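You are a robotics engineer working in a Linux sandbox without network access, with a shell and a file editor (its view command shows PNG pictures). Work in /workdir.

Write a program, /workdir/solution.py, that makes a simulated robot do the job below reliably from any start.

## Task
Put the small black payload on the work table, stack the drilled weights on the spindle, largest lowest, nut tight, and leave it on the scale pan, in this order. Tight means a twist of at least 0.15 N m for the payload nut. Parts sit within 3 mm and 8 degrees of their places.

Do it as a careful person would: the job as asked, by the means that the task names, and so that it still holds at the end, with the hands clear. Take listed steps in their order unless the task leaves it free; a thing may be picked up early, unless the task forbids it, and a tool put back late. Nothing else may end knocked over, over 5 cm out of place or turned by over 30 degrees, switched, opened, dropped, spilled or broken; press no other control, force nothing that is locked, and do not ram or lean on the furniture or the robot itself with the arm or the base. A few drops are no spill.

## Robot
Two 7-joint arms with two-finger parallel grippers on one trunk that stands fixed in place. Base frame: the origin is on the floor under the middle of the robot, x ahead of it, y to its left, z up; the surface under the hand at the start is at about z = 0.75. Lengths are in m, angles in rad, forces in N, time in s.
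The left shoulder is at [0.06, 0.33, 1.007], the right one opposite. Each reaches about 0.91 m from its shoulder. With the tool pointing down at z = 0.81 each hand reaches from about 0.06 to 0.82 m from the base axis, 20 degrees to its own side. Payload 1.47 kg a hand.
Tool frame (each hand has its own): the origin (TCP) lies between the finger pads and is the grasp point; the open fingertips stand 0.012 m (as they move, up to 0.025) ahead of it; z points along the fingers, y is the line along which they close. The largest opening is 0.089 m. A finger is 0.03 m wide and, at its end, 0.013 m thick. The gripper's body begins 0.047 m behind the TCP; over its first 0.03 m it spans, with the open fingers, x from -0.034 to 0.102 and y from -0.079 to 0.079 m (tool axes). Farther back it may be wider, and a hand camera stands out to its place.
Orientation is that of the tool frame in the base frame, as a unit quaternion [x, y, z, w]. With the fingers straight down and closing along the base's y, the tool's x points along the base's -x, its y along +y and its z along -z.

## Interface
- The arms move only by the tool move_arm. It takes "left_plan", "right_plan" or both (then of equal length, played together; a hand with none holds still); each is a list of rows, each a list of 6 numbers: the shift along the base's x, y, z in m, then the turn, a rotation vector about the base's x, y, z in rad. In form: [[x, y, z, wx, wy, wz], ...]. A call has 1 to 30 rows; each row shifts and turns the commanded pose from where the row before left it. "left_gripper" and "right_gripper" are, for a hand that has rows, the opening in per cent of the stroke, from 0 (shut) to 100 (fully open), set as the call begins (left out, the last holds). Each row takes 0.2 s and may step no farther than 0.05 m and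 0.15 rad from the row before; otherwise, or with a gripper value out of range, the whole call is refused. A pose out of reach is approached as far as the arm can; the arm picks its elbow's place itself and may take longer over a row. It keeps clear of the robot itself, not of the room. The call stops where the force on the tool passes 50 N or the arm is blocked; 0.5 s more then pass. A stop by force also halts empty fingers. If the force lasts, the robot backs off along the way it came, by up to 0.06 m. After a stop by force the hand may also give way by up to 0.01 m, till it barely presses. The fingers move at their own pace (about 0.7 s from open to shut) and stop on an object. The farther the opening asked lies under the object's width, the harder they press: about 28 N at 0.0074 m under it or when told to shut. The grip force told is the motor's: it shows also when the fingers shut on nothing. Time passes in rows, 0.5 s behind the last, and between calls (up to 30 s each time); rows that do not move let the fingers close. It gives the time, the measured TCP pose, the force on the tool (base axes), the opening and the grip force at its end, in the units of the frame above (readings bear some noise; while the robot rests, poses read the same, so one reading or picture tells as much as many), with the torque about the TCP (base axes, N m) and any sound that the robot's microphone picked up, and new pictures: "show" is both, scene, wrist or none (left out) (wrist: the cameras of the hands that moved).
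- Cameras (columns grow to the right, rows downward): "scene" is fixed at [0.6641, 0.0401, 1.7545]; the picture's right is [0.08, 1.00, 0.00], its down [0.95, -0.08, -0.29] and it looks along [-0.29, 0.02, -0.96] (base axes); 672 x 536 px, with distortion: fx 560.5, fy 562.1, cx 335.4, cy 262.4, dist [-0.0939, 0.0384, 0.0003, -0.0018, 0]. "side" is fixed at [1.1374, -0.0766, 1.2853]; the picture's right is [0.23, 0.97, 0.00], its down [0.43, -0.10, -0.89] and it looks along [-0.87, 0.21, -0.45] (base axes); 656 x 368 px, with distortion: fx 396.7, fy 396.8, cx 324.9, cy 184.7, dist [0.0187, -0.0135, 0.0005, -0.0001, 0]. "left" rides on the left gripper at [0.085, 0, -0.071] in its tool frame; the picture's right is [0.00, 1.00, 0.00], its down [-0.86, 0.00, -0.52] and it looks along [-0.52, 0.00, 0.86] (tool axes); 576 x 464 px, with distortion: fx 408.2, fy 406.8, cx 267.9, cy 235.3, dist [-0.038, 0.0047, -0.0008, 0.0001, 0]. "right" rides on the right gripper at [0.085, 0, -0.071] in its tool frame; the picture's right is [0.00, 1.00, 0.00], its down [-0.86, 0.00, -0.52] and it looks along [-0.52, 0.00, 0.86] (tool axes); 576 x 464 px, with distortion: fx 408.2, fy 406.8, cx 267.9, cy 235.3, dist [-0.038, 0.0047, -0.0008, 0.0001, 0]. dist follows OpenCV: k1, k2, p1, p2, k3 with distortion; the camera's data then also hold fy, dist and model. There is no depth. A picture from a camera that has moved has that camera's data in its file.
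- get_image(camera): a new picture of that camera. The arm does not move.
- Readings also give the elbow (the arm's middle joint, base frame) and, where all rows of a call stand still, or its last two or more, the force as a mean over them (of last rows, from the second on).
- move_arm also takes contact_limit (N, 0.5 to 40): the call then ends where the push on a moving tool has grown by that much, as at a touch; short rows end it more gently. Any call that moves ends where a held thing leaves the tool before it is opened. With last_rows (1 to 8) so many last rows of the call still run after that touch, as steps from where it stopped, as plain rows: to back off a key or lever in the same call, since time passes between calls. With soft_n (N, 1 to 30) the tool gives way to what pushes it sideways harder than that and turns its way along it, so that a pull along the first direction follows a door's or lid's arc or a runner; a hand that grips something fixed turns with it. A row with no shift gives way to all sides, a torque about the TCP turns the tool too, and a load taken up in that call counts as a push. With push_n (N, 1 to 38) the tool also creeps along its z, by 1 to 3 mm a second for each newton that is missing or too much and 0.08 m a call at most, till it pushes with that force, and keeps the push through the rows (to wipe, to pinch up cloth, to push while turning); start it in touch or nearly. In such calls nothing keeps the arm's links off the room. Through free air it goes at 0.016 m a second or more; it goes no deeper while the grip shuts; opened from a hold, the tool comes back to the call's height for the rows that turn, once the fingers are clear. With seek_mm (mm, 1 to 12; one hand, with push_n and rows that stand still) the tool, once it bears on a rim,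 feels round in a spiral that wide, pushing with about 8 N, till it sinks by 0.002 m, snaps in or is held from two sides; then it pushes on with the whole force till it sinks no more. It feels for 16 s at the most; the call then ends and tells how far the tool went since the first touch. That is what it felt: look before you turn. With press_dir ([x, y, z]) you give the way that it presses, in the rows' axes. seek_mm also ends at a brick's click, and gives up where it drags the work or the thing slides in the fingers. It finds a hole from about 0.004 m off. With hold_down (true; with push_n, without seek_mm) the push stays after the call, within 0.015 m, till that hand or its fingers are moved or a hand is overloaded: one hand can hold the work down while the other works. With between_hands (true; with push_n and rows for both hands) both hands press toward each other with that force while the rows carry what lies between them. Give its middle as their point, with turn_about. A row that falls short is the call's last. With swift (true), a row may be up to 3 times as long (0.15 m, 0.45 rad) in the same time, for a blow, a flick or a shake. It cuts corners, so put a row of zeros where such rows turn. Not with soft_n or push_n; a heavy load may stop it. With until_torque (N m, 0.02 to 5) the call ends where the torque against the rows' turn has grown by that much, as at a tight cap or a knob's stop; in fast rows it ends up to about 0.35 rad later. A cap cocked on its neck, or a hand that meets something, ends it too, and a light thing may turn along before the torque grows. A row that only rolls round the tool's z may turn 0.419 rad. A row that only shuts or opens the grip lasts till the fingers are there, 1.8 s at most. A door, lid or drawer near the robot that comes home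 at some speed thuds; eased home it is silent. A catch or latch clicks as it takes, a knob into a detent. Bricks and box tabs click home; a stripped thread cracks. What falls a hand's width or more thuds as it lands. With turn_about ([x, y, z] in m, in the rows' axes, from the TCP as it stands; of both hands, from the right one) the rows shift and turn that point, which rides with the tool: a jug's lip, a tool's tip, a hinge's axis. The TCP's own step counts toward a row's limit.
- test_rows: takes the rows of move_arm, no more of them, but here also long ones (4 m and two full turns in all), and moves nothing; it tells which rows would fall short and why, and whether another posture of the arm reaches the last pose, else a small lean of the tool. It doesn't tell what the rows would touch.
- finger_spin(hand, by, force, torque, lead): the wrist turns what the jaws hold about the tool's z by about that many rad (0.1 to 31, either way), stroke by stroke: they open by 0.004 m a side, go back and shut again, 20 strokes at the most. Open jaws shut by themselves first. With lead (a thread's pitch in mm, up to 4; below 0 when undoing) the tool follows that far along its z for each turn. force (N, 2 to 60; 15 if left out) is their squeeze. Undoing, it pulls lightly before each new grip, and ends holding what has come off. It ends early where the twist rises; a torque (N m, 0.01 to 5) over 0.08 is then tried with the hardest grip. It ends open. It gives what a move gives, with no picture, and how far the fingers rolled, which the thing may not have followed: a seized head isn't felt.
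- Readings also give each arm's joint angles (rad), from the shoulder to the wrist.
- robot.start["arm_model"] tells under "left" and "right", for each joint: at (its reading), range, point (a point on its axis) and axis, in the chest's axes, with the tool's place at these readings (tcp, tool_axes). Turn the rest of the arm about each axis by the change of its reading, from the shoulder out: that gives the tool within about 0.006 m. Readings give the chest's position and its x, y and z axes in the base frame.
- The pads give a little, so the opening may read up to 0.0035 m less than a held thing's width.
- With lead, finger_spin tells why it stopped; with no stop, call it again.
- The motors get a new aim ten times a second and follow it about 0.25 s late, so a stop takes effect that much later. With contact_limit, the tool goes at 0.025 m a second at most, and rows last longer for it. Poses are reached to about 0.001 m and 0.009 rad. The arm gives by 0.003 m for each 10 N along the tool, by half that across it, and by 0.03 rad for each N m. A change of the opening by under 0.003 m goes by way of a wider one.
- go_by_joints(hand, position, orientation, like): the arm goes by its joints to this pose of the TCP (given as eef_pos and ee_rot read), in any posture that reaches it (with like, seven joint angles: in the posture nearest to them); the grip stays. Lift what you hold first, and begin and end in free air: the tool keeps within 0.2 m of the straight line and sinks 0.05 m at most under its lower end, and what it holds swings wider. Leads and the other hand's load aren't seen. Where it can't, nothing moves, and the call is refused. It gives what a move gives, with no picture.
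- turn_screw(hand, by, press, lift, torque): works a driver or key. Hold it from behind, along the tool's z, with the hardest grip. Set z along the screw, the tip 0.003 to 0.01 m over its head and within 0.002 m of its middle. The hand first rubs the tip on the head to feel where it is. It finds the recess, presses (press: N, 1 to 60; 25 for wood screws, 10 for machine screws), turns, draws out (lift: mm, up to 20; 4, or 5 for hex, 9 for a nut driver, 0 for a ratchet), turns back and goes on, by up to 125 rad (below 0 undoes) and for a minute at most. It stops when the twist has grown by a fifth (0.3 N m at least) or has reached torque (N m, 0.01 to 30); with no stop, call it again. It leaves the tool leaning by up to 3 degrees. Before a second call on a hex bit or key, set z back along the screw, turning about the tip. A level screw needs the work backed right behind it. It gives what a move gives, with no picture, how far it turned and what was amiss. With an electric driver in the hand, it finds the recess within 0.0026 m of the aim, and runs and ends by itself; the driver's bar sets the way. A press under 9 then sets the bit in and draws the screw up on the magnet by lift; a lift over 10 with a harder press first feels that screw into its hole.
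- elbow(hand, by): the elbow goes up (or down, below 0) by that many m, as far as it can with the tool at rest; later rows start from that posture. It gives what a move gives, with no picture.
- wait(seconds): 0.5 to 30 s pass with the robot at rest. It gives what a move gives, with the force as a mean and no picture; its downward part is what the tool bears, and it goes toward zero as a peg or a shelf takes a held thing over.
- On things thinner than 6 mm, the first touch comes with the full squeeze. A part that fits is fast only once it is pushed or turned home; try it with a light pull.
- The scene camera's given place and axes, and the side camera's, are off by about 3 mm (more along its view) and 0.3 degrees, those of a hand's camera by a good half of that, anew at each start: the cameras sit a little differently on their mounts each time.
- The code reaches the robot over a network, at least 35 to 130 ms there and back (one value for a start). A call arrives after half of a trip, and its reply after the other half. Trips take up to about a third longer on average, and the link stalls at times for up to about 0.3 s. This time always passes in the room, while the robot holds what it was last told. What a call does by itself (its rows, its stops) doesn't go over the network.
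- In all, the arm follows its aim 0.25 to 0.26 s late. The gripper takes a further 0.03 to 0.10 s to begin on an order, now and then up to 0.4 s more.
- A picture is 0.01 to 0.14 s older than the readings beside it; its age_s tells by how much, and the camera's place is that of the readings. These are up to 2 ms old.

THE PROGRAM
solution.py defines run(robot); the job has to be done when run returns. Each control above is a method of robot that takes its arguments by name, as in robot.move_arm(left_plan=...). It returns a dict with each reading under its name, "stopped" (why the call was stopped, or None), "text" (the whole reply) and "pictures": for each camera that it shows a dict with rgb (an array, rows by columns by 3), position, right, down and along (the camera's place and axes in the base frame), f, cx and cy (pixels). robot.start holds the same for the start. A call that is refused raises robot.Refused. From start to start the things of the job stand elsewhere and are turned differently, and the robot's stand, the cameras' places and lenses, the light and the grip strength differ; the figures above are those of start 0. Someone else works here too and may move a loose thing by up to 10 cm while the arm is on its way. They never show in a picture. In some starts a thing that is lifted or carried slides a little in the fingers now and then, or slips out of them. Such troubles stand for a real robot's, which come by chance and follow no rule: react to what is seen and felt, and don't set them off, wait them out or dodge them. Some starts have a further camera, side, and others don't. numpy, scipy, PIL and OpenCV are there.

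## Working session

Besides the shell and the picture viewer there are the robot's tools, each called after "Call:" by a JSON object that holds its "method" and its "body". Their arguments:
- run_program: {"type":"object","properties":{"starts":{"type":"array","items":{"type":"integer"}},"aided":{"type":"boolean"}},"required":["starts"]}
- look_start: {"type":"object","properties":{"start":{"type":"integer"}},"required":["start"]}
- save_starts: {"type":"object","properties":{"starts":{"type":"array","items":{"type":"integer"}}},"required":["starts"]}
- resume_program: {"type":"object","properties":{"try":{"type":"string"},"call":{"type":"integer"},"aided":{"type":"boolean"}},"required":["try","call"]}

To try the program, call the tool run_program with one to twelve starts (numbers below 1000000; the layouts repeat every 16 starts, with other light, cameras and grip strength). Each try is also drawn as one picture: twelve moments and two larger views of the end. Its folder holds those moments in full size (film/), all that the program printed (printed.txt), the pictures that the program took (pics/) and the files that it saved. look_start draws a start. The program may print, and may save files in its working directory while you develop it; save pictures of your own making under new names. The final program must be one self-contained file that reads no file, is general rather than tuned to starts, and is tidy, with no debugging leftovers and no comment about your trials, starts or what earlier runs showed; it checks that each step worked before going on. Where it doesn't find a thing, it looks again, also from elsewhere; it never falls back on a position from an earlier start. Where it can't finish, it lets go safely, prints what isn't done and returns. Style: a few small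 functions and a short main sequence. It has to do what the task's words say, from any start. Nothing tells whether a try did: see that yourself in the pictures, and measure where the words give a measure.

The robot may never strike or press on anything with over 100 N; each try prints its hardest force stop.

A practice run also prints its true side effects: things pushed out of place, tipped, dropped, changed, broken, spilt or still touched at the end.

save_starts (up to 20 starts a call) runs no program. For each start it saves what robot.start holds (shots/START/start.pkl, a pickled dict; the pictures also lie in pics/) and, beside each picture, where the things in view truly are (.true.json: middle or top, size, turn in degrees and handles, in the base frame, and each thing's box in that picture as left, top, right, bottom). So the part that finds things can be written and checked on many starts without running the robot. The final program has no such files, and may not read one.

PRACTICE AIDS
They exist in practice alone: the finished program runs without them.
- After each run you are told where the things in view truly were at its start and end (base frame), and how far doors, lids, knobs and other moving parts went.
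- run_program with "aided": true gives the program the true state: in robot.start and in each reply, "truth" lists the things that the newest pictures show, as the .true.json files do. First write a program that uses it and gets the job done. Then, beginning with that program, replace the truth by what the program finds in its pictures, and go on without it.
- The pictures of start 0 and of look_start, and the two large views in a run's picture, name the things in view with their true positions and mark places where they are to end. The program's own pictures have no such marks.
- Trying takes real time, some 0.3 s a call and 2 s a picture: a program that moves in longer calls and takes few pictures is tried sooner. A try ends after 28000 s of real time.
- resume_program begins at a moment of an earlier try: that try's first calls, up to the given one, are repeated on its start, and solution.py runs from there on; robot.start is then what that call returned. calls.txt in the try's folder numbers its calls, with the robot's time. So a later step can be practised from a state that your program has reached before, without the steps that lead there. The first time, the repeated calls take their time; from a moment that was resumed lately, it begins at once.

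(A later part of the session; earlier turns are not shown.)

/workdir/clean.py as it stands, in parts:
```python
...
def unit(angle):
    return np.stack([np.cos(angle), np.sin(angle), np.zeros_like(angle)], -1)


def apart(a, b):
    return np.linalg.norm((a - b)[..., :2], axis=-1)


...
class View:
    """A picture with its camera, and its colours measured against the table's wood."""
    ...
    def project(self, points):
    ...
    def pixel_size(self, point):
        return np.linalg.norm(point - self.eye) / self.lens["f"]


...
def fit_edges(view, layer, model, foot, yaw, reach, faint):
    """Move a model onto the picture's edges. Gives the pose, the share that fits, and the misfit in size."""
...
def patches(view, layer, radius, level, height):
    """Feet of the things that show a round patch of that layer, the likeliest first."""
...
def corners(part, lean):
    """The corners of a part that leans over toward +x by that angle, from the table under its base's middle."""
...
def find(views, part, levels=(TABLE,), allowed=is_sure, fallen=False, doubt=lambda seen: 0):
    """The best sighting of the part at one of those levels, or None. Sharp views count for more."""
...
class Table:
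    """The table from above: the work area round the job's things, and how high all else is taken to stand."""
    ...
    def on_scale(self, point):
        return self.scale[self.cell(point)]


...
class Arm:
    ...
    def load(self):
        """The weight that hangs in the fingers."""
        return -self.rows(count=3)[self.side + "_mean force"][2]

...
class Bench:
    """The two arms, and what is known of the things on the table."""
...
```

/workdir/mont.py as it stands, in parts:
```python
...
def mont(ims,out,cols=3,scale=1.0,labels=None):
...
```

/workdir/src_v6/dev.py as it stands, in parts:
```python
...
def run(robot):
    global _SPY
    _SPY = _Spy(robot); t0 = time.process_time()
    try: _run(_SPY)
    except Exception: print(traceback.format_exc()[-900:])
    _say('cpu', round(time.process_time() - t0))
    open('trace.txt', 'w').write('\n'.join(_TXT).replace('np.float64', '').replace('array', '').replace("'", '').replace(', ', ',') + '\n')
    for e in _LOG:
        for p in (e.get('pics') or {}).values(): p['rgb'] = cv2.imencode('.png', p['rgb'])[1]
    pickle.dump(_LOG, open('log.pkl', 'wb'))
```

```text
truly, at the start (base frame, m): small black payload middle [0.54, 0.173, 0.875], turned 8.0 degrees; work table top [0.707, -0.2, 0.75], turned 0.0 degrees; scale pan top [0.544, 0.177, 0.857], turned 0.0 degrees; payload spindle middle [0.298, -0.07, 0.785], turned -159.0 degrees; large drilled weight middle [0.313, 0.016, 0.76], turned 124.0 degrees; medium drilled weight middle [0.293, 0.119, 0.758], turned -103.0 degrees; small drilled weight middle [0.684, 0.15, 0.756], turned -129.0 degrees; payload nut middle [0.483, -0.037, 0.757], turned -160.0 degrees; two kilo iron weight middle [0.429, 0.171, 0.879], turned 36.0 degrees; steel scale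 pan middle [0.488, 0.177, 0.851], turned 0.0 degrees; scale power switch middle [0.37, 0.141, 0.805], turned to 12.0 degrees (shut -12.0, open 12.0); zero key middle [0.532, 0.047, 0.821], slid to -0.0 (shut 0.0, open 0.001); pieces key middle [0.527, 0.032, 0.809], slid to -0.0 (shut 0.0, open 0.001); tare key middle [0.55, 0.047, 0.821], slid to -0.0 (shut 0.0, open 0.001); memory plus key middle [0.545, 0.032, 0.809], slid to -0.0 (shut 0.0, open 0.001); one kilo iron weight middle [0.35, -0.186, 0.773], turned 4.0 degrees
truly, at the end (base frame, m): small black payload middle [0.687, 0.244, 0.768], turned 8.0 degrees; scale pan top [0.544, 0.177, 0.857], turned 0.0 degrees; payload spindle middle [0.54, 0.173, 0.892], turned -117.0 degrees; large drilled weight middle [0.54, 0.172, 0.877], turned -135.0 degrees; medium drilled weight middle [0.54, 0.172, 0.896], turned -62.0 degrees; small drilled weight middle [0.539, 0.173, 0.911], turned -1.0 degrees; payload nut middle [0.54, 0.173, 0.924], turned -146.0 degrees; lid middle [0.32, -0.535, 0.96], turned -55.0 degrees; water bottle middle [0.32, -0.535, 0.856], turned -55.0 degrees; steel scale pan middle [0.488, 0.177, 0.851], turned 0.0 degrees; ballast tub middle [0.428, -0.512, 0.793], turned 28.0 degrees; two kilo iron weight middle [0.429, 0.171, 0.879], turned 36.0 degrees; lab beaker middle [0.468, -0.362, 0.797], turned 65.0 degrees; unit key middle [0.568, 0.047, 0.821], slid to -0.0 (shut 0.0, open 0.001); steel weighing bowl middle [0.35, -0.35, 0.774], turned 0.0 degrees; tare key middle [0.55, 0.047, 0.821], slid to -0.0 (shut 0.0, open 0.001)
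truly, parts that move: scale power switch turns from -12 (shut) to 12 (open) degrees: 12 at the start, 12 to 12 on the way, 12 at the end; zero key slides from 0 (shut) to 1 (open) mm: -0 at the start, -0 to -0 on the way, -0 at the end; pieces key slides from 0 (shut) to 1 (open) mm: -0 at the start, -0 to -0 on the way, -0 at the end; tare key slides from 0 (shut) to 1 (open) mm: -0 at the start, -0 to -0 on the way, -0 at the end; memory plus key slides from 0 (shut) to 1 (open) mm: -0 at the start, -0 to -0 on the way, -0 at the end; unit key slides from 0 (shut) to 1 (open) mm: -0 at the start, -0 to -0 on the way, -0 at the end; cal key slides from 0 (shut) to 1 (open) mm: -0 at the start, -0 to -0 on the way, -0 at the end
The nut is tight: 0.21 N m.
Done.

start 88: the program ran to its end; ended at 3105 s after 977 calls; force stops 0; side effects: payload tipped; picture: runs/038_start88/film.png
truly, at the start (base frame, m): small black payload middle [0.657, 0.182, 0.875], turned -5.0 degrees; scale pan top [0.661, 0.185, 0.857], turned -13.0 degrees; payload spindle middle [0.396, 0.058, 0.785], turned -10.0 degrees; large drilled weight middle [0.425, -0.045, 0.76], turned 19.0 degrees; medium drilled weight middle [0.506, -0.065, 0.758], turned -84.0 degrees; small drilled weight middle [0.61, -0.031, 0.756], turned -19.0 degrees; payload nut middle [0.671, -0.06, 0.757], turned -138.0 degrees; two kilo iron weight middle [0.548, 0.204, 0.879], turned 23.0 degrees; one kilo iron weight middle [0.4, -0.186, 0.773], turned 4.0 degrees; scale power switch middle [0.484, 0.187, 0.805], turned to 12.0 degrees (shut -12.0, open 12.0); five hundred gram iron weight middle [0.496, -0.178, 0.769], turned -6.0 degrees; steel scale pan middle [0.607, 0.197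, 0.851], turned -12.0 degrees; wooden weight tray middle [0.49, -0.185, 0.758], turned 0.0 degrees; steel weighing bowl middle [0.4, -0.35, 0.774], turned 0.0 degrees; hundred gram iron weight middle [0.568, -0.156, 0.764], turned -12.0 degrees; two hundred gram iron weight middle [0.568, -0.21, 0.766], turned 10.0 degrees
truly, at the end (base frame, m): small black payload middle [0.379, 0.121, 0.773], turned 179.0 degrees; scale pan top [0.661, 0.185, 0.857], turned -13.0 degrees; payload spindle middle [0.396, 0.058, 0.785], turned -10.0 degrees; large drilled weight middle [0.425, -0.045, 0.76], turned 19.0 degrees; medium drilled weight middle [0.506, -0.065, 0.758], turned -84.0 degrees; small drilled weight middle [0.61, -0.031, 0.756], turned -19.0 degrees; payload nut middle [0.671, -0.06, 0.757], turned -138.0 degrees; lid middle [0.37, -0.535, 0.96], turned -55.0 degrees; water bottle middle [0.37, -0.535, 0.856], turned -55.0 degrees; two kilo iron weight middle [0.547, 0.204, 0.879], turned 23.0 degrees; steel scale pan middle [0.607, 0.197, 0.851], turned -12.0 degrees; zero key middle [0.621, 0.06, 0.821], slid to -0.0 (shut 0.0, open 0.001); tare key middle [0.639, 0.056, 0.821], slid to -0.0 (shut 0.0, open 0.001); unit key middle [0.657, 0.052, 0.821], slid to -0.0 (shut 0.0, open 0.001); ballast tub middle [0.478, -0.512, 0.793], turned 28.0 degrees; steel weighing bowl middle [0.4, -0.35, 0.774], turned 0.0 degrees
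truly, parts that move: scale power switch turns from -12 (shut) to 12 (open) degrees: 12 at the start, 12 to 12 on the way, 12 at the end; zero key slides from 0 (shut) to 1 (open) mm: -0 at the start, -0 to -0 on the way, -0 at the end; pieces key slides from 0 (shut) to 1 (open) mm: -0 at the start, -0 to -0 on the way, -0 at the end; tare key slides from 0 (shut) to 1 (open) mm: -0 at the start, -0 to -0 on the way, -0 at the end; unit key slides from 0 (shut) to 1 (open) mm: -0 at the start, -0 to -0 on the way, -0 at the end; memory plus key slides from 0 (shut) to 1 (open) mm: -0 at the start, -0 to -0 on the way, -0 at the end; cal key slides from 0 (shut) to 1 (open) mm: -0 at the start, -0 to -0 on the way, -0 at the end
Could not put the payload on the table: the payload slipped out of the fingers.
Could not put the payload on the table: the payload is not where it was seen.
Could not put the payload on the table: the payload is not where it was seen.
Could not put the payload on the table: the payload is not where it was seen.
Could not put the payload on the table: the payload is not where it was seen.
Could not put the payload on the table: the payload is not where it was seen.
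Could not put the payload on the table: the payload is not where it was seen.
Could not put the payload on the table: the payload is not where it was seen.
Could not put the payload on the table: the payload is not where it was seen.
Could not put the payload on the table: the payload is not where it was seen.
Not done: put the payload on the table; put the large weight on the spindle; put the medium weight on the spindle; put the small weight on the spindle; put the nut on the spindle; tighten the nut; leave the stack on the pan.

start 89: the program ran to its end; ended at 537 s after 236 calls; force stops 0; side effects: none; picture: runs/038_start89/film.png
truly, at the start (base frame, m): small black payload middle [0.625, 0.194, 0.875], turned -9.0 degrees; work table top [0.707, -0.2, 0.75], turned 0.0 degrees; scale pan top [0.63, 0.197, 0.857], turned -17.0 degrees; payload spindle middle [0.332, 0.033, 0.785], turned -41.0 degrees; large drilled weight middle [0.384, -0.064, 0.76], turned 60.0 degrees; medium drilled weight middle [0.49, -0.039, 0.758], turned -80.0 degrees; small drilled weight middle [0.565, -0.042, 0.756], turned -20.0 degrees; payload nut middle [0.663, -0.09, 0.757], turned 139.0 degrees; two kilo iron weight middle [0.518, 0.225, 0.879], turned 19.0 degrees; scale power switch middle [0.453, 0.214, 0.805], turned to 12.0 degrees (shut -12.0, open 12.0); steel scale pan middle [0.576, 0.213, 0.851], turned -17.0 degrees; one kilo iron weight middle [0.35, -0.186, 0.773], turned 4.0 degrees; five hundred gram iron weight middle [0.446, -0.178, 0.769], turned -6.0 degrees; wooden weight tray middle [0.44, -0.185, 0.758], turned 0.0 degrees; zero key middle [0.58, 0.076, 0.821], slid to -0.0 (shut 0.0, open 0.001); bench scale middle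 [0.568, 0.188, 0.802], turned -17.0 degrees
truly, at the end (base frame, m): small black payload middle [0.394, 0.26, 0.768], turned 151.0 degrees; work table top [0.707, -0.2, 0.75], turned 0.0 degrees; scale pan top [0.63, 0.197, 0.857], turned -17.0 degrees; payload spindle middle [0.628, 0.191, 0.892], turned 26.0 degrees; large drilled weight middle [0.628, 0.191, 0.877], turned 147.0 degrees; medium drilled weight middle [0.627, 0.191, 0.896], turned -15.0 degrees; small drilled weight middle [0.628, 0.192, 0.911], turned -91.0 degrees; payload nut middle [0.628, 0.191, 0.924], turned 179.0 degrees; lid middle [0.32, -0.535, 0.96], turned -55.0 degrees; water bottle middle [0.32, -0.535, 0.856], turned -55.0 degrees; two kilo iron weight middle [0.518, 0.225, 0.879], turned 19.0 degrees; steel scale pan middle [0.576, 0.213, 0.851], turned -17.0 degrees; ballast tub middle [0.428, -0.512, 0.793], turned 28.0 degrees; unit key middle [0.614, 0.065, 0.821], slid to -0.0 (shut 0.0, open 0.001); tare key middle [0.597, 0.07, 0.821], slid to -0.0 (shut 0.0, open 0.001); lab beaker middle [0.468, -0.362, 0.797], turned 65.0 degrees
truly, parts that move: scale power switch turns from -12 (shut) to 12 (open) degrees: 12 at the start, 12 to 12 on the way, 12 at the end; zero key slides from 0 (shut) to 1 (open) mm: -0 at the start, -0 to -0 on the way, -0 at the end; pieces key slides from 0 (shut) to 1 (open) mm: -0 at the start, -0 to -0 on the way, -0 at the end; unit key slides from 0 (shut) to 1 (open) mm: -0 at the start, -0 to -0 on the way, -0 at the end; tare key slides from 0 (shut) to 1 (open) mm: -0 at the start, -0 to -0 on the way, -0 at the end; memory plus key slides from 0 (shut) to 1 (open) mm: -0 at the start, -0 to -0 on the way, -0 at the end; cal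 key slides from 0 (shut) to 1 (open) mm: -0 at the start, -0 to -0 on the way, -0 at the end; weight case lid turns from 0 (shut) to 105 (open) degrees: -0 at the start, -0 to -0 on the way, -0 at the end
The nut is tight: 0.24 N m.
Done.

start 90: the program ran to its end; ended at 416 s after 188 calls; force stops 0; side effects: none; picture: runs/038_start90/film.png
truly, at the start (base frame, m): small black payload middle [0.59, 0.223, 0.875], turned 8.0 degrees; work table top [0.757, -0.15, 0.75], turned 0.0 degrees; scale pan top [0.594, 0.227, 0.857], turned 0.0 degrees; payload spindle middle [0.369, 0.135, 0.785], turned 54.0 degrees; large drilled weight middle [0.444, 0.007, 0.76], turned 113.0 degrees; medium drilled weight middle [0.595, -0.008, 0.758], turned 21.0 degrees; small drilled weight middle [0.695, 0.142, 0.756], turned 91.0 degrees; payload nut middle [0.365, -0.014, 0.757], turned -174.0 degrees; two kilo iron weight middle [0.479, 0.221, 0.879], turned 36.0 degrees; one kilo iron weight middle [0.4, -0.136, 0.773], turned 4.0 degrees; five hundred gram iron weight middle [0.496, -0.128, 0.769], turned -6.0 degrees; wooden weight tray middle [0.49, -0.135, 0.758], turned 0.0 degrees; zero key middle [0.582, 0.097, 0.821], slid to -0.0 (shut 0.0, open 0.001); pieces key middle [0.577, 0.082, 0.809], slid to -0.0 (shut 0.0, open 0.001); steel scale pan middle [0.538, 0.227, 0.851], turned 0.0 degrees; scale power switch middle [0.42, 0.191, 0.805], turned to 12.0 degrees (shut -12.0, open 12.0)
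truly, at the end (base frame, m): small black payload middle [0.735, 0.236, 0.768], turned 8.0 degrees; work table top [0.757, -0.15, 0.75], turned 0.0 degrees; scale pan top [0.593, 0.227, 0.857], turned 0.0 degrees; payload spindle middle [0.361, 0.092, 0.785], turned 55.0 degrees; large drilled weight middle [0.36, 0.093, 0.77], turned 33.0 degrees; medium drilled weight middle [0.36, 0.092, 0.789], turned -39.0 degrees; small drilled weight middle [0.672, 0.152, 0.756], turned 95.0 degrees; payload nut middle [0.365, -0.014, 0.757], turned -174.0 degrees; lid middle [0.37, -0.485, 0.96], turned -55.0 degrees; water bottle middle [0.37, -0.485, 0.856], turned -55.0 degrees; two kilo iron weight middle [0.478, 0.221, 0.879], turned 36.0 degrees; steel scale pan middle [0.537, 0.227, 0.851], turned 0.0 degrees; unit key middle [0.618, 0.097, 0.821], slid to -0.0 (shut 0.0, open 0.001); tare key middle [0.6, 0.097, 0.821], slid to -0.0 (shut 0.0, open 0.001); zero key middle [0.582, 0.097, 0.821], slid to -0.0 (shut 0.0, open 0.001); ballast tub middle [0.478, -0.462, 0.793], turned 28.0 degrees
truly, parts that move: zero key slides from 0 (shut) to 1 (open) mm: -0 at the start, -0 to -0 on the way, -0 at the end; pieces key slides from 0 (shut) to 1 (open) mm: -0 at the start, -0 to -0 on the way, -0 at the end; scale power switch turns from -12 (shut) to 12 (open) degrees: 12 at the start, 12 to 12 on the way, 12 at the end; unit key slides from 0 (shut) to 1 (open) mm: -0 at the start, -0 to -0 on the way, -0 at the end; tare key slides from 0 (shut) to 1 (open) mm: -0 at the start, -0 to -0 on the way, -0 at the end; memory plus key slides from 0 (shut) to 1 (open) mm: -0 at the start, -0 to -0 on the way, -0 at the end; cal key slides from 0 (shut) to 1 (open) mm: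 -0 at the start, -0 to -0 on the way, -0 at the end
Could not put the small weight on the spindle: the small weight slipped out of the fingers.
Could not put the small weight on the spindle: the hand touched something on its way to the small weight.
Could not put the small weight on the spindle: the hand touched something on its way to the small weight.
Could not put the small weight on the spindle: the hand touched something on its way to the small weight.
Could not put the small weight on the spindle: the hand touched something on its way to the small weight.
Could not put the small weight on the spindle: the hand touched something on its way to the small weight.
Could not put the small weight on the spindle: the hand touched something on its way to the small weight.
Could not put the small weight on the spindle: the hand touched something on its way to the small weight.
Could not put the small weight on the spindle: the hand touched something on its way to the small weight.
Could not put the small weight on the spindle: the hand touched something on its way to the small weight.
Not done: put the small weight on the spindle; put the nut on the spindle; tighten the nut; leave the stack on the pan.

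start 91: the program ran to its end; ended at 602 s after 294 calls; force stops 0; side effects: none; picture: runs/038_start91/film.png
truly, at the start (base frame, m): small black payload middle [0.49, 0.223, 0.875], turned 8.0 degrees; work table top [0.657, -0.15, 0.75], turned 0.0 degrees; scale pan top [0.494, 0.227, 0.857], turned 0.0 degrees; payload spindle middle [0.259, 0.174, 0.785], turned -114.0 degrees; large drilled weight middle [0.348, 0.01, 0.76], turned -94.0 degrees; medium drilled weight middle [0.248, 0.005, 0.758], turned 103.0 degrees; small drilled weight middle [0.62, 0.133, 0.756], turned -175.0 degrees; payload nut middle [0.604, -0.051, 0.757], turned 99.0 degrees; two kilo iron weight middle [0.379, 0.221, 0.879], turned 36.0 degrees; steel scale pan middle [0.438, 0.227, 0.851], turned 0.0 degrees; five hundred gram iron weight middle [0.396, -0.128, 0.769], turned -6.0 degrees; one kilo iron weight middle [0.3, -0.136, 0.773], turned 4.0 degrees; scale power switch middle [0.32, 0.191, 0.805], turned to 12.0 degrees (shut -12.0, open 12.0); wooden weight tray middle [0.39, -0.135, 0.758], turned 0.0 degrees; two hundred gram iron weight middle [0.468, -0.16, 0.766], turned 10.0 degrees; hundred gram iron weight middle [0.468, -0.106, 0.764], turned -12.0 degrees
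truly, at the end (base frame, m): small black payload middle [0.639, 0.228, 0.768], turned 8.0 degrees; work table top [0.657, -0.15, 0.75], turned 0.0 degrees; scale pan top [0.494, 0.227, 0.857], turned 0.0 degrees; payload spindle middle [0.489, 0.226, 0.892], turned -44.0 degrees; large drilled weight middle [0.489, 0.225, 0.877], turned 37.0 degrees; medium drilled weight middle [0.489, 0.225, 0.896], turned 173.0 degrees; small drilled weight middle [0.488, 0.225, 0.911], turned 16.0 degrees; payload nut middle [0.489, 0.226, 0.924], turned 122.0 degrees; lid middle [0.27, -0.485, 0.96], turned -55.0 degrees; water bottle middle [0.27, -0.485, 0.856], turned -55.0 degrees; ballast tub middle [0.378, -0.462, 0.793], turned 28.0 degrees; jar lid middle [0.585, -0.415, 0.834], turned -35.0 degrees; lab beaker middle [0.418, -0.312, 0.797], turned 65.0 degrees; unit key middle [0.518, 0.097, 0.821], slid to -0.0 (shut 0.0, open 0.001)
truly, parts that move: scale power switch turns from -12 (shut) to 12 (open) degrees: 12 at the start, 12 to 12 on the way, 12 at the end; zero key slides from 0 (shut) to 1 (open) mm: -0 at the start, -0 to -0 on the way, -0 at the end; tare key slides from 0 (shut) to 1 (open) mm: -0 at the start, -0 to -0 on the way, -0 at the end; pieces key slides from 0 (shut) to 1 (open) mm: -0 at the start, -0 to -0 on the way, -0 at the end; unit key slides from 0 (shut) to 1 (open) mm: -0 at the start, -0 to -0 on the way, -0 at the end; memory plus key slides from 0 (shut) to 1 (open) mm: -0 at the start, -0 to -0 on the way, -0 at the end; cal key slides from 0 (shut) to 1 (open) mm: -0 at the start, -0 to -0 on the way, -0 at the end; weight case lid turns from 0 (shut) to 105 (open) degrees: -0 at the start, -0 to -0 on the way, -0 at the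 end
Could not put the large weight on the spindle: the large weight has shifted in the fingers.
The nut is tight: 0.26 N m.
Done.
```

View /workdir/runs/038_start88/film.png

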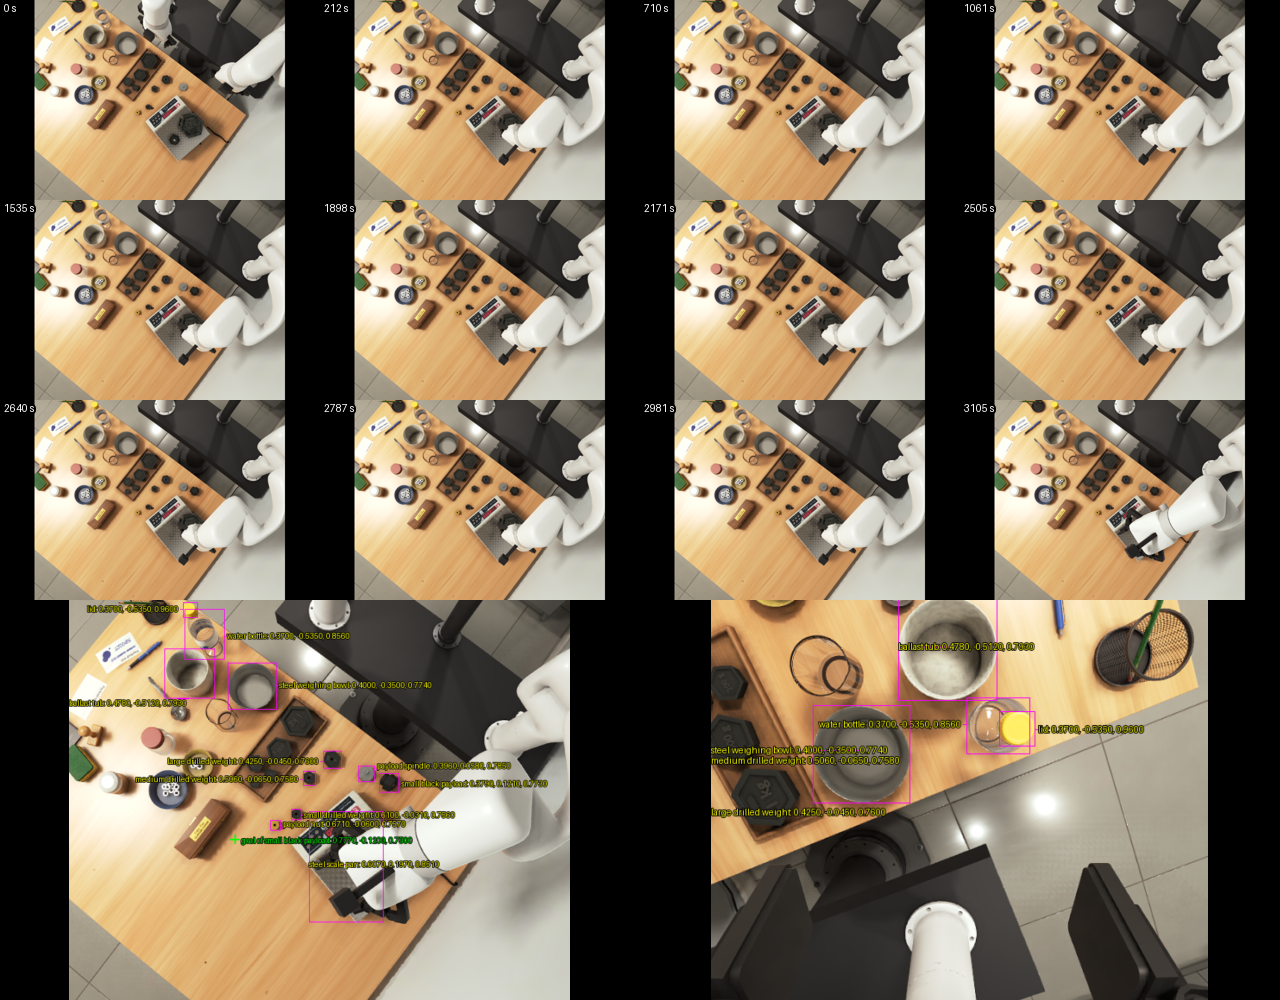

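```bash
cd /workdir; ls runs/038_start88/pics | wc -l; ls runs/038_start88/pics | head -50 | tr '\n' ' '; sed -n 1,60p runs/038_start88/calls.txt | cut -c1-200
```

```text
812
000_left.json 000_left.png 000_right.json 000_right.png 000_scene.json 000_scene.png 000_side.json 000_side.png 005_right.json 005_right.png 008_right.json 008_right.png 011_left.json 011_left.png 014_left.json 014_left.png 015_scene.json 015_scene.png 019_left.json 019_left.png 033_right.json 033_right.png 036_right.json 036_right.png 040_left.json 040_left.png 042_left.json 042_left.png 043_scene.json 043_scene.png 047_left.json 047_left.png 051_right.json 051_right.png 054_right.json 054_right.png 057_left.json 057_left.png 060_left.json 060_left.png 061_scene.json 061_scene.png 065_left.json 065_left.png 093_left.json 093_left.png 096_right.json 096_right.png 099_right.json 099_right.png 1 3.5 s go_by_joints
2 7.4 s go_by_joints
3 9.6 s go_by_joints
4 10.3 s move_arm
5 13.6 s go_by_joints
6 14.4 s move_arm
7 16.6 s go_by_joints
8 18.1 s go_by_joints
9 18.9 s move_arm
10 20.3 s go_by_joints
11 21.1 s move_arm
12 21.3 s get_image
13 34.9 s go_by_joints
14 35.9 s move_arm
15 36.6 s move_arm
16 40.0 s move_arm
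17 44.2 s move_arm
18 45.7 s move_arm
19 46.5 s move_arm
20 60.1 s move_arm
21 62.6 s go_by_joints
22 63.6 s move_arm
23 66.3 s go_by_joints
24 68.5 s go_by_joints
25 69.3 s move_arm
26 72.6 s go_by_joints
27 73.4 s move_arm
28 76.1 s go_by_joints
29 77.7 s go_by_joints
30 78.4 s move_arm
31 79.7 s go_by_joints
32 80.5 s move_arm
33 80.6 s get_image
34 99.0 s go_by_joints
35 100.2 s move_arm
36 100.9 s move_arm
37 106.1 s go_by_joints
38 109.0 s go_by_joints
39 109.8 s move_arm
40 113.1 s go_by_joints
41 113.9 s move_arm
42 116.6 s go_by_joints
43 118.1 s go_by_joints
44 118.9 s move_arm
45 120.4 s go_by_joints
46 121.1 s move_arm
47 121.3 s get_image
48 146.8 s go_by_joints
49 147.6 s move_arm
50 148.4 s move_arm
51 153.9 s move_arm
52 154.7 s move_arm
53 158.9 s move_arm
54 160.5 s move_arm
55 162.8 s move_arm
56 170.9 s move_arm
57 171.9 s go_by_joints
58 173.7 s go_by_joints
59 174.8 s go_by_joints
60 175.9 s go_by_joints
```

```bash
cd /workdir; cat runs/038_start88/pics/033_right.json | tr -d ' \n' | cut -c1-700; echo; cat > rp.py <<'E'
"""replay helper for runs without log.pkl"""
import json, glob, os, pickle, numpy as np, cv2
np.set_printoptions(suppress=True, linewidth=200, precision=4)
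import clean as S
def picture(path):
    d=json.load(open(path[:-4]+'.json')); d=d.get('camera',d) if isinstance(d.get('camera'),dict) else d
    p={k:(np.array(v) if isinstance(v,list) else v) for k,v in d.items()}
    p['rgb']=cv2.imread(path)[...,::-1].copy(); return p
def pics(run): return sorted(glob.glob(f'runs/{run}/pics/*.png'),key=lambda s:(int(os.path.basename(s).split('_')[0]),s))
def name(p): return os.path.basename(p)[:-4]
class Fake:
    Refused=RuntimeError
    def __init__(s,k): s.start=pickle.load(open(f'shots/{k%16}/start.pkl','rb'))
def bench(run):
    k=int(run.split('start')[1]); b=S.Bench(Fake(k)); P=pics(run)
    views=[S.View(picture(p)) for p in P if not name(p).startswith('000')][:5]
    pay=S.find(views,S.PAYLOAD,[S.PAN]); b.places={part:S.find(views,part) for part in (S.SPINDLE,*S.SEATS)}
    b.table=S.Table(views+[S.View(picture(f'runs/{run}/pics/000_scene.png'))],pay.foot,b.places)
    b.places[S.PAYLOAD],b.pan_spot=pay,pay.foot; b.left.wall=max(b.left.wall,b.table.left_edge)+0.005
    return b
E
cat > t88.py <<'E'
from rp import *
run='038_start88'; b=bench(run); print({p.name:s.foot for p,s in b.places.items()})
for p in pics(run)[9:36]:
    v=S.View(picture(p)); out=[]
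    for level in (S.TABLE,S.PAN):
        for f in (S.find_payload,S.find_fallen):
            out+=[(s.foot.round(3).tolist(),round(s.score,2),round(s.misfit*1000,1),round(np.degrees(s.lean)),round(s.score-100*v.pixel_size(s.foot),2)) for s in f(v,S.PAYLOAD,level) if b.table.on_scale(s.foot)==(s.foot[2]>S.CLUTTER_TOP)]
    print(name(p),v.eye.round(2),str(out).replace('np.float64',''))
E
./py t88.py
```

```text
{"position":[0.3003,0.0396,1.1491],"right":[1.0,-0.0008,0.0003],"down":[-0.0008,-0.9878,-0.1558],"along":[0.0004,0.1558,-0.9878],"f":408.2,"cx":267.9,"cy":235.3,"fy":406.8,"dist":[-0.038,0.0047,-0.0008,0.0001,0],"model":"radial","age_s":0.115}

{'spindle': array([0.3941, 0.0584, 0.75  ]), 'large weight': array([ 0.4243, -0.0428,  0.75  ]), 'medium weight': array([ 0.5063, -0.0594,  0.75  ]), 'small weight': array([ 0.6086, -0.0266,  0.75  ]), 'nut': array([ 0.6701, -0.0568,  0.75  ]), 'payload': array([0.6592, 0.1831, 0.857 ])}
019_left [0.74 0.18 1.04] [([0.657, 0.183, 0.857], (1.14), (-0.3), 0, (1.09))]
033_right [0.3  0.04 1.15] []
036_right [ 0.54 -0.06  1.15] [([0.425, -0.043, 0.75], (0.66), (-0.8), 180, (0.56))]
040_left [0.72 0.05 1.14] [([0.682, 0.173, 0.857], (0.89), (1.0), 0, (0.81)), ([0.681, 0.177, 0.857], (0.79), (-0.0), 180, (0.71))]
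042_left [0.66 0.2  1.17] [([0.68, 0.177, 0.857], (0.64), (-0.1), 180, (0.56))]
043_scene [0.59 0.04 1.82] [([0.724, 0.324, 0.75], (0.68), (0.6), 82, (0.45)), ([0.672, 0.191, 0.857], (0.55), (-0.3), 82, (0.35)), ([0.709, 0.28, 0.857], (0.59), (0.1), 180, (0.39)), ([0.684, 0.178, 0.857], (0.64), (0.3), 180, (0.45))]
047_left [0.74 0.27 1.02] []
051_right [0.3  0.04 1.15] []
054_right [ 0.54 -0.06  1.14] [([0.425, -0.043, 0.75], (0.65), (-0.9), 180, (0.55))]
057_left [0.72 0.05 1.14] [([0.682, 0.173, 0.857], (0.92), (1.0), 0, (0.84)), ([0.68, 0.177, 0.857], (0.78), (-0.1), 180, (0.7))]
060_left [0.66 0.2  1.17] [([0.68, 0.177, 0.857], (0.64), (-0.1), 180, (0.56))]
061_scene [0.59 0.04 1.82] [([0.724, 0.324, 0.75], (0.67), (0.5), 82, (0.45)), ([0.672, 0.191, 0.857], (0.53), (-0.3), 82, (0.34)), ([0.709, 0.28, 0.857], (0.58), (-0.2), 180, (0.39)), ([0.684, 0.178, 0.857], (0.64), (0.3), 180, (0.45))]
065_left [0.63 0.08 1.02] [([0.681, 0.176, 0.857], (0.72), (-0.2), 180, (0.67))]
093_left [0.38 0.03 0.98] []
096_right [0.3  0.04 1.15] []
099_right [ 0.54 -0.06  1.14] [([0.425, -0.043, 0.75], (0.65), (-0.8), 180, (0.55))]
102_left [0.72 0.05 1.14] []
104_left [0.66 0.2  1.17] []
105_scene [0.59 0.04 1.82] [([0.723, 0.324, 0.75], (0.69), (0.5), 82, (0.47)), ([0.381, 0.142, 0.75], (0.69), (-0.7), 82, (0.47)), ([0.383, 0.127, 0.75], (0.65), (-0.3), 180, (0.43)), ([0.709, 0.281, 0.857], (0.59), (0.0), 180, (0.39))]
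109_left [0.37 0.24 0.98] []
112_right [0.3  0.04 1.15] []
115_right [ 0.54 -0.06  1.14] [([0.425, -0.043, 0.75], (0.63), (-0.8), 180, (0.53))]
118_left [0.72 0.05 1.14] [([0.593, 0.082, 0.857], (0.51), (-0.3), 82, (0.43))]
120_left [0.66 0.2  1.17] []
121_scene [0.59 0.04 1.82] [([0.724, 0.325, 0.75], (0.68), (0.8), 82, (0.45)), ([0.382, 0.142, 0.75], (0.71), (-0.8), 82, (0.49)), ([0.382, 0.127, 0.75], (0.66), (-0.2), 180, (0.44)), ([0.71, 0.281, 0.857], (0.6), (0.0), 180, (0.4))]
125_left [0.73 0.41 0.98] []
128_right [0.3  0.04 1.15] []
```

```bash
cd /workdir; cat mont.py; python3 - <<'E'
import cv2,numpy as np
P='runs/038_start88/pics/'
ims=[cv2.resize(cv2.imread(P+n+'.png'),(480,387)) for n in ('065_left','093_left','096_right','099_right','105_scene','109_left')]
cv2.imwrite('viz/a.png',np.vstack([np.hstack(ims[:3]),np.hstack(ims[3:])]))
E
```

```text
import sys,cv2,numpy as np
def mont(ims,out,cols=3,scale=1.0,labels=None):
    ims=[cv2.imread(i) if isinstance(i,str) else i for i in ims]
    h=max(i.shape[0] for i in ims); w=max(i.shape[1] for i in ims)
    rows=(len(ims)+cols-1)//cols
    M=np.zeros((rows*h,cols*w,3),np.uint8)
    for k,i in enumerate(ims):
        i=i.copy()
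        if labels: cv2.putText(i,str(labels[k]),(4,16),0,0.5,(0,255,0),1)
        M[k//cols*h:k//cols*h+i.shape[0],k%cols*w:k%cols*w+i.shape[1]]=i
    if scale!=1: M=cv2.resize(M,None,fx=scale,fy=scale,interpolation=cv2.INTER_AREA if scale<1 else cv2.INTER_CUBIC)
    cv2.imwrite(out,M)
if __name__=='__main__':
    mont(sys.argv[4:],sys.argv[1],int(sys.argv[2]),float(sys.argv[3]),[f.split('/')[-1] for f in sys.argv[4:]])
```

View /workdir/viz/a.png

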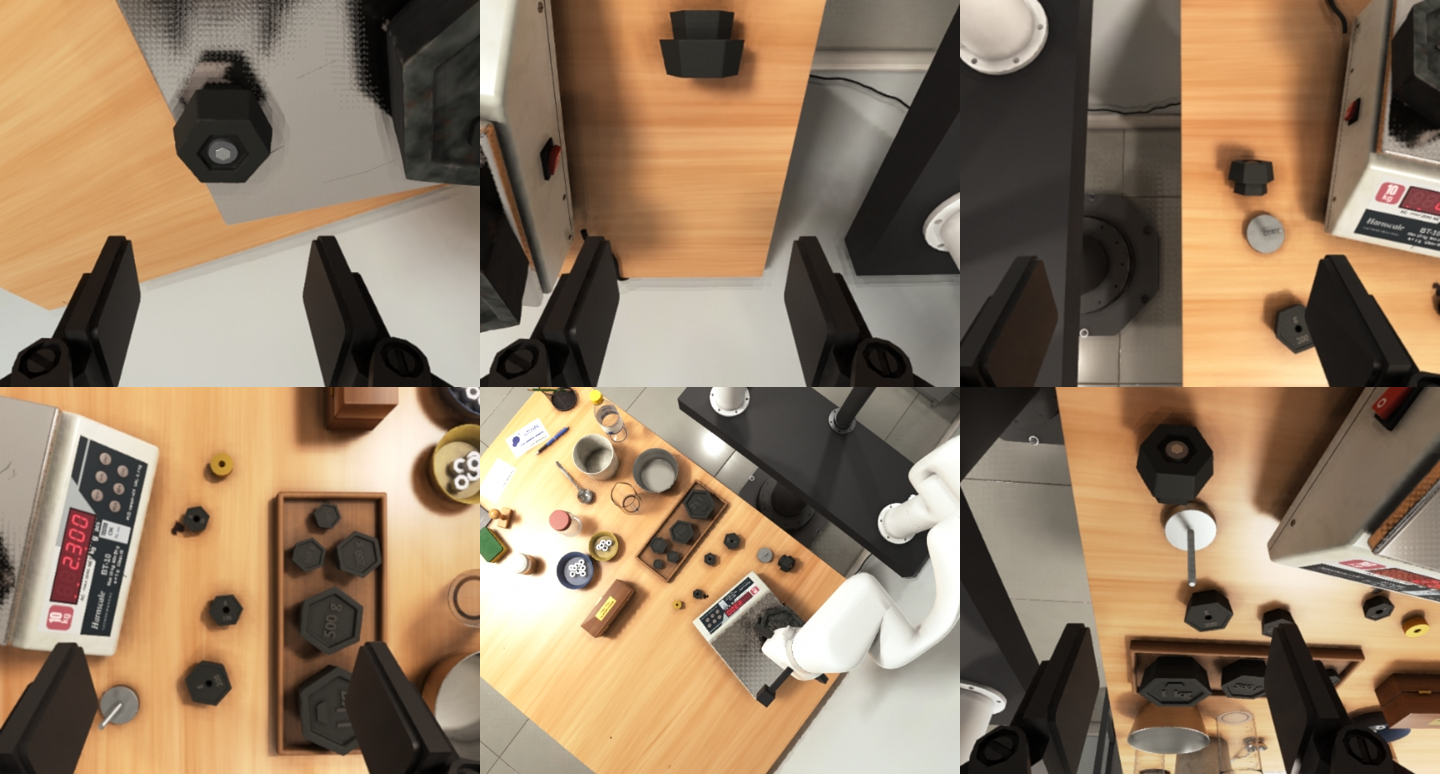

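```bash
cd /workdir; cat > t88b.py <<'E'
from rp import *
from functools import partial
from mont import mont
run='038_start88'; part=S.PAYLOAD; ims=[]
true=np.array([0.379,0.121,0.75])
for n in ('093_left','096_right','109_left','105_scene'):
    p=picture(f'runs/{run}/pics/{n}.png'); v=S.View(p)
    lean=np.pi / 2 - np.arctan2(part.radius - part.low_radius, part.height - part.low)
    shape=S.corners(part,lean); ahead,_,up=shape.mean(0)
    P=S.patches(v,part.colour,part.radius,S.TABLE,up)
    print(n,[(k,m.round(3)) for k,m in enumerate(P) if S.apart(m,true)<0.04],len(P))
    model=partial(S.silhouette,v,shape)
    fits=[S.fit_edges(v,part.colour,model,true-ahead*S.unit(y),y,0.008,0.08) for y in np.radians(range(0,360,30))]
    s=max(fits,key=lambda s:s.score); print('  ',s)
    im=cv2.resize(p['rgb'][...,::-1],None,fx=3,fy=3,interpolation=cv2.INTER_CUBIC)
    u,w=v.project(model(s.foot,s.yaw)[0])
    for a,c in zip(u,w): cv2.circle(im,(int(3*a+1),int(3*c+1)),1,(0,255,0),-1)
    a,c=int(3*u.mean()),int(3*w.mean()); ims.append(np.pad(im,((200,200),(200,200),(0,0)))[c:c+400,a:a+400])
mont(ims,'viz/a.png',4)
E
./py t88b.py
```

```text
093_left [(0, array([0.376, 0.126, 0.75 ]))] 6
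   Sighting(foot=array([0.3788, 0.1449, 0.75  ]), yaw=np.float64(4.7148522229478385), score=np.float64(0.3140714608809215), misfit=np.float64(-0.0003851912777207638), lean=0.0)
096_right [(0, array([0.374, 0.124, 0.75 ]))] 12
   Sighting(foot=array([0.3763, 0.1026, 0.75  ]), yaw=np.float64(1.4925943341846315), score=np.float64(0.4633881985819835), misfit=np.float64(0.0007676961718833424), lean=0.0)
109_left [(0, array([0.376, 0.13 , 0.75 ]))] 6
   Sighting(foot=array([0.3807, 0.107 , 0.75  ]), yaw=np.float64(1.760684845024695), score=np.float64(0.4565928260455622), misfit=np.float64(-0.00035913208058293276), lean=0.0)
105_scene [(1, array([0.382, 0.128, 0.75 ]))] 12
   Sighting(foot=array([0.3815, 0.1424, 0.75  ]), yaw=np.float64(4.798070204040312), score=np.float64(0.692536718995445), misfit=np.float64(-0.0007100654457487499), lean=0.0)
```

View /workdir/viz/a.png

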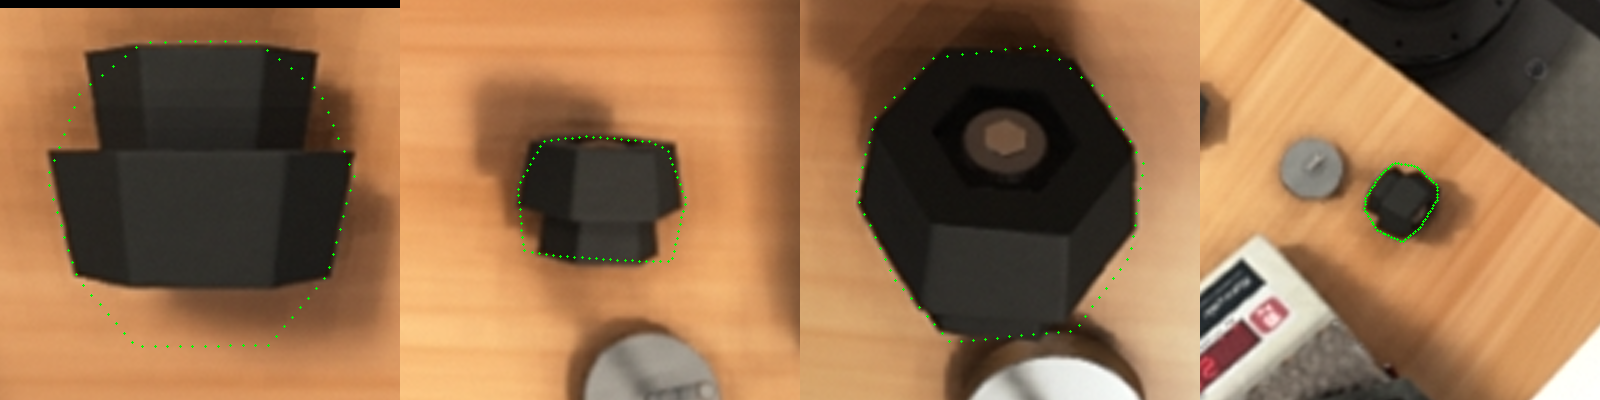

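```bash
cd /workdir; cat > t90.py <<'E'
from rp import *
from mont import mont
run='038_start90'; P=pics(run); print([name(p) for p in P[-24:]])
mont(P[-22:][::2][:8]+sorted(glob.glob(f'runs/{run}/film/*'))[-4:],'viz/a.png',4,0.62,[name(p) for p in P[-22:][::2][:8]]+['']*4)
for p in P[-22:]:
    v=S.View(picture(p)); s=S.find([v],S.SMALL); print(name(p),v.eye.round(3),v.axes[:,2].round(2),s and (s.foot.round(4),round(s.score,2)))
E
./py t90.py; tail -62 runs/038_start90/calls.txt | tr '\n' ';' | sed 's/move_arm/m/g; s/go_by_joints/g/g'
```

```text
['078_right', '080_right', '085_right', '090_right', '097_right', '107_right', '112_right', '120_right', '131_left', '135_left', '144_right', '146_right', '149_left', '152_left', '153_scene', '157_left', '165_left', '172_left', '180_left', '188_left', '196_left', '203_left', '211_left', '218_left']
085_right [ 0.484 -0.08   0.998] [-0.24  0.58 -0.78] None
090_right [ 0.481 -0.082  0.837] [-0.24  0.58 -0.78] None
097_right [0.296 0.049 0.956] [ 0.53  0.34 -0.78] None
107_right [ 0.583 -0.091  1.011] [ 0.08  0.51 -0.86] None
112_right [ 0.582 -0.093  0.848] [ 0.08  0.51 -0.86] None
120_right [0.31  0.072 0.968] [ 0.48  0.19 -0.85] None
131_left [0.78  0.195 0.998] [-0.54 -0.33 -0.78] (array([0.6964, 0.1447, 0.75  ]), np.float64(0.7))
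135_left [0.779 0.193 0.839] [-0.54 -0.33 -0.77] None
144_right [0.3   0.04  1.149] [ 0.    0.15 -0.99] None
146_right [ 0.537 -0.06   1.144] [-0.01 -0.   -1.  ] None
149_left [0.718 0.051 1.145] [-0. -0. -1.] (array([0.6739, 0.1546, 0.75  ]), np.float64(0.83))
152_left [0.666 0.2   1.169] [-0.29  0.   -0.96] (array([0.6747, 0.1542, 0.75  ]), np.float64(0.63))
153_scene [0.764 0.275 1.743] [-0.27 -0.26 -0.93] (array([0.6711, 0.1483, 0.75  ]), np.float64(0.73))
157_left [0.76  0.11  0.998] [-0.57  0.28 -0.78] (array([0.6755, 0.1526, 0.75  ]), np.float64(0.79))
165_left [0.763 0.213 0.985] [-0.61 -0.41 -0.68] (array([0.674 , 0.1546, 0.75  ]), np.float64(0.67))
172_left [0.767 0.217 0.985] [-0.6  -0.42 -0.68] (array([0.6739, 0.1545, 0.75  ]), np.float64(0.69))
180_left [0.767 0.218 0.985] [-0.6  -0.42 -0.68] (array([0.6739, 0.1547, 0.75  ]), np.float64(0.7))
188_left [0.767 0.218 0.984] [-0.6  -0.42 -0.68] (array([0.6739, 0.1548, 0.75  ]), np.float64(0.68))
196_left [0.766 0.218 0.985] [-0.6  -0.42 -0.68] (array([0.6738, 0.1549, 0.75  ]), np.float64(0.68))
203_left [0.768 0.218 0.984] [-0.6  -0.42 -0.68] (array([0.6741, 0.1548, 0.75  ]), np.float64(0.69))
211_left [0.767 0.218 0.984] [-0.6  -0.43 -0.68] (array([0.674, 0.155, 0.75 ]), np.float64(0.68))
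218_left [0.763 0.215 0.984] [-0.6  -0.42 -0.68] (array([0.674 , 0.1548, 0.75  ]), np.float64(0.68))
127 290.8 s m;128 295.9 s m;129 299.9 s m;130 300.8 s m;131 302.0 s m;132 305.0 s g;133 305.9 s m;134 306.7 s m;135 309.8 s m;136 315.1 s m;137 316.1 s m;138 317.5 s m;139 318.8 s g;140 319.8 s m;141 320.5 s m;142 323.3 s m;143 328.3 s m;144 329.2 s m;145 330.8 s m;146 332.3 s g;147 333.2 s m;148 334.0 s m;149 336.7 s m;150 341.9 s m;151 342.9 s m;152 344.3 s m;153 345.9 s g;154 346.9 s m;155 347.6 s m;156 350.8 s m;157 356.2 s m;158 357.2 s m;159 358.6 s m;160 360.2 s g;161 361.1 s m;162 361.9 s m;163 364.8 s m;164 370.2 s m;165 371.1 s m;166 372.5 s m;167 374.2 s g;168 375.3 s m;169 376.1 s m;170 378.7 s m;171 383.6 s m;172 384.6 s m;173 386.0 s m;174 387.6 s g;175 388.6 s m;176 389.4 s m;177 392.7 s m;178 396.7 s m;179 397.7 s m;180 398.9 s m;181 400.4 s g;182 401.4 s m;183 402.1 s m;184 405.2 s m;185 410.4 s m;186 411.4 s m;187 412.9 s m;188 415.5 s g;
```

View /workdir/viz/a.png

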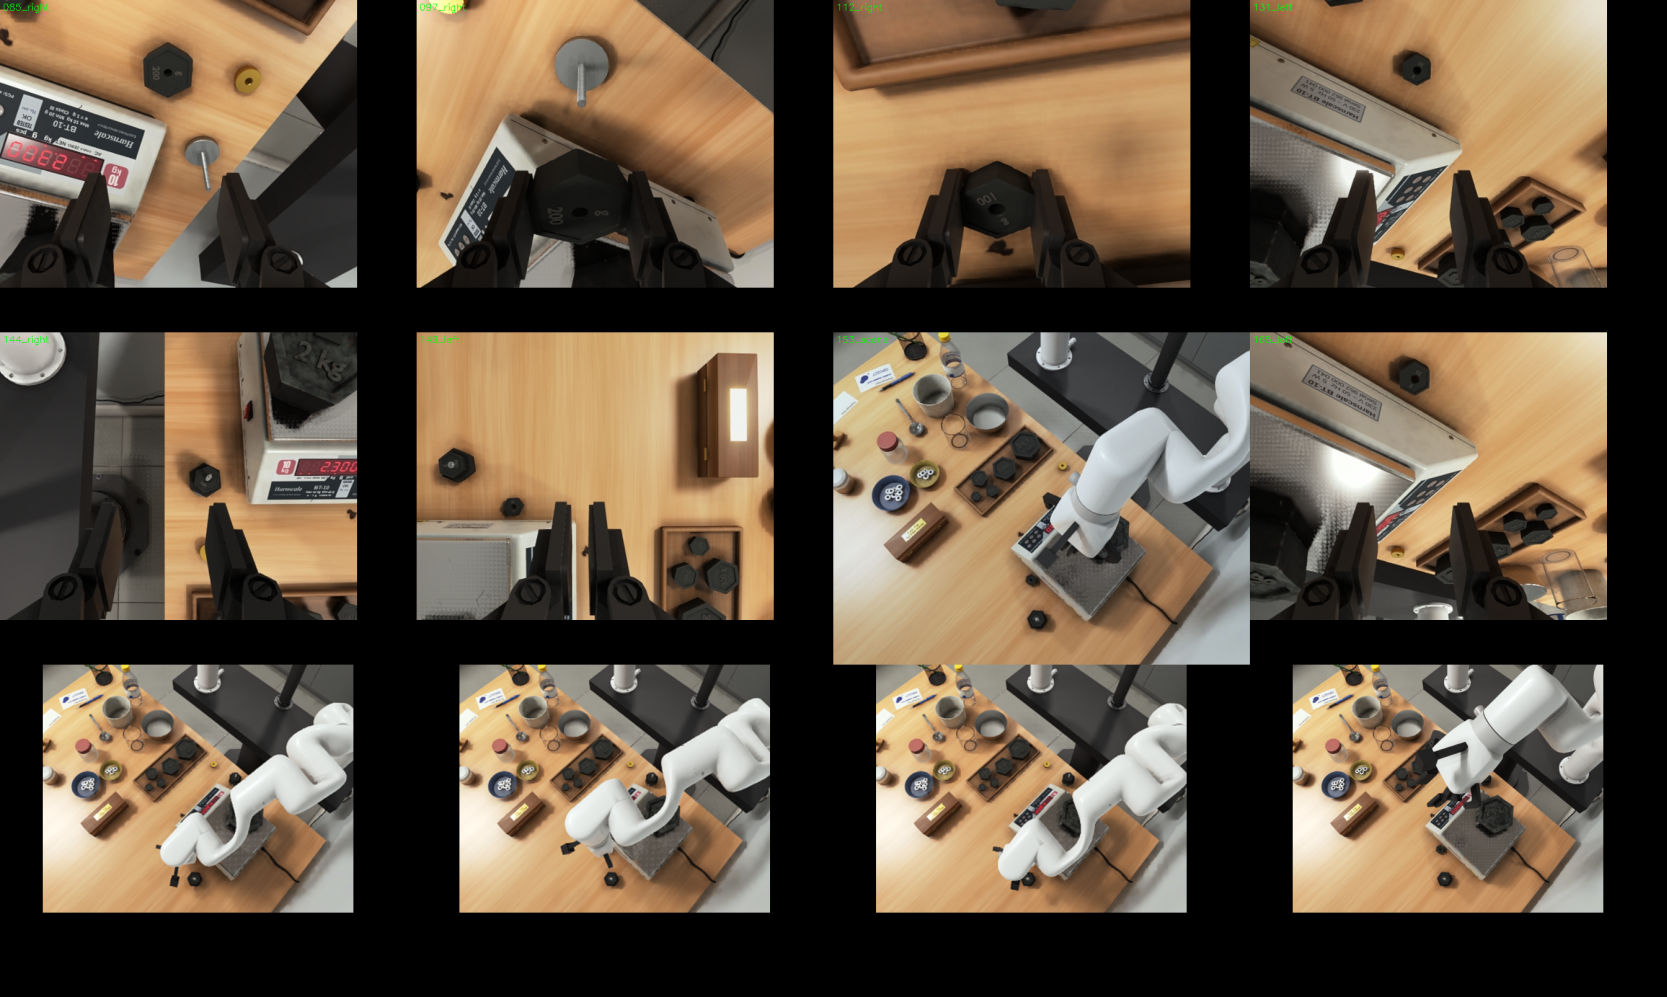

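```bash
cd /workdir; cp -r src src_v7; sed -i 's/lean=np.pi \/ 2 - np.arctan2(part.radius - part.low_radius, part.height - part.low)/lean=np.radians(112)/' t88b.py; ./py t88b.py
```

```text
093_left [(0, array([0.376, 0.126, 0.75 ]))] 6
   Sighting(foot=array([0.3789, 0.1397, 0.75  ]), yaw=np.float64(4.694809160704953), score=np.float64(0.5974940236112185), misfit=np.float64(6.177579387473895e-05), lean=0.0)
096_right [(0, array([0.374, 0.124, 0.75 ]))] 12
   Sighting(foot=array([0.3771, 0.1388, 0.75  ]), yaw=np.float64(4.720165220713448), score=np.float64(0.707259228578499), misfit=np.float64(-0.00034990371379585737), lean=0.0)
109_left [(0, array([0.376, 0.128, 0.75 ]))] 6
   Sighting(foot=array([0.3773, 0.1388, 0.75  ]), yaw=np.float64(4.700305895751405), score=np.float64(0.7833638523566552), misfit=np.float64(-0.0004320565979965176), lean=0.0)
105_scene [(1, array([0.382, 0.128, 0.75 ]))] 12
   Sighting(foot=array([0.3841, 0.1418, 0.75  ]), yaw=np.float64(4.666774658761208), score=np.float64(0.7678852162000043), misfit=np.float64(-0.0009110921761228082), lean=0.0)
```

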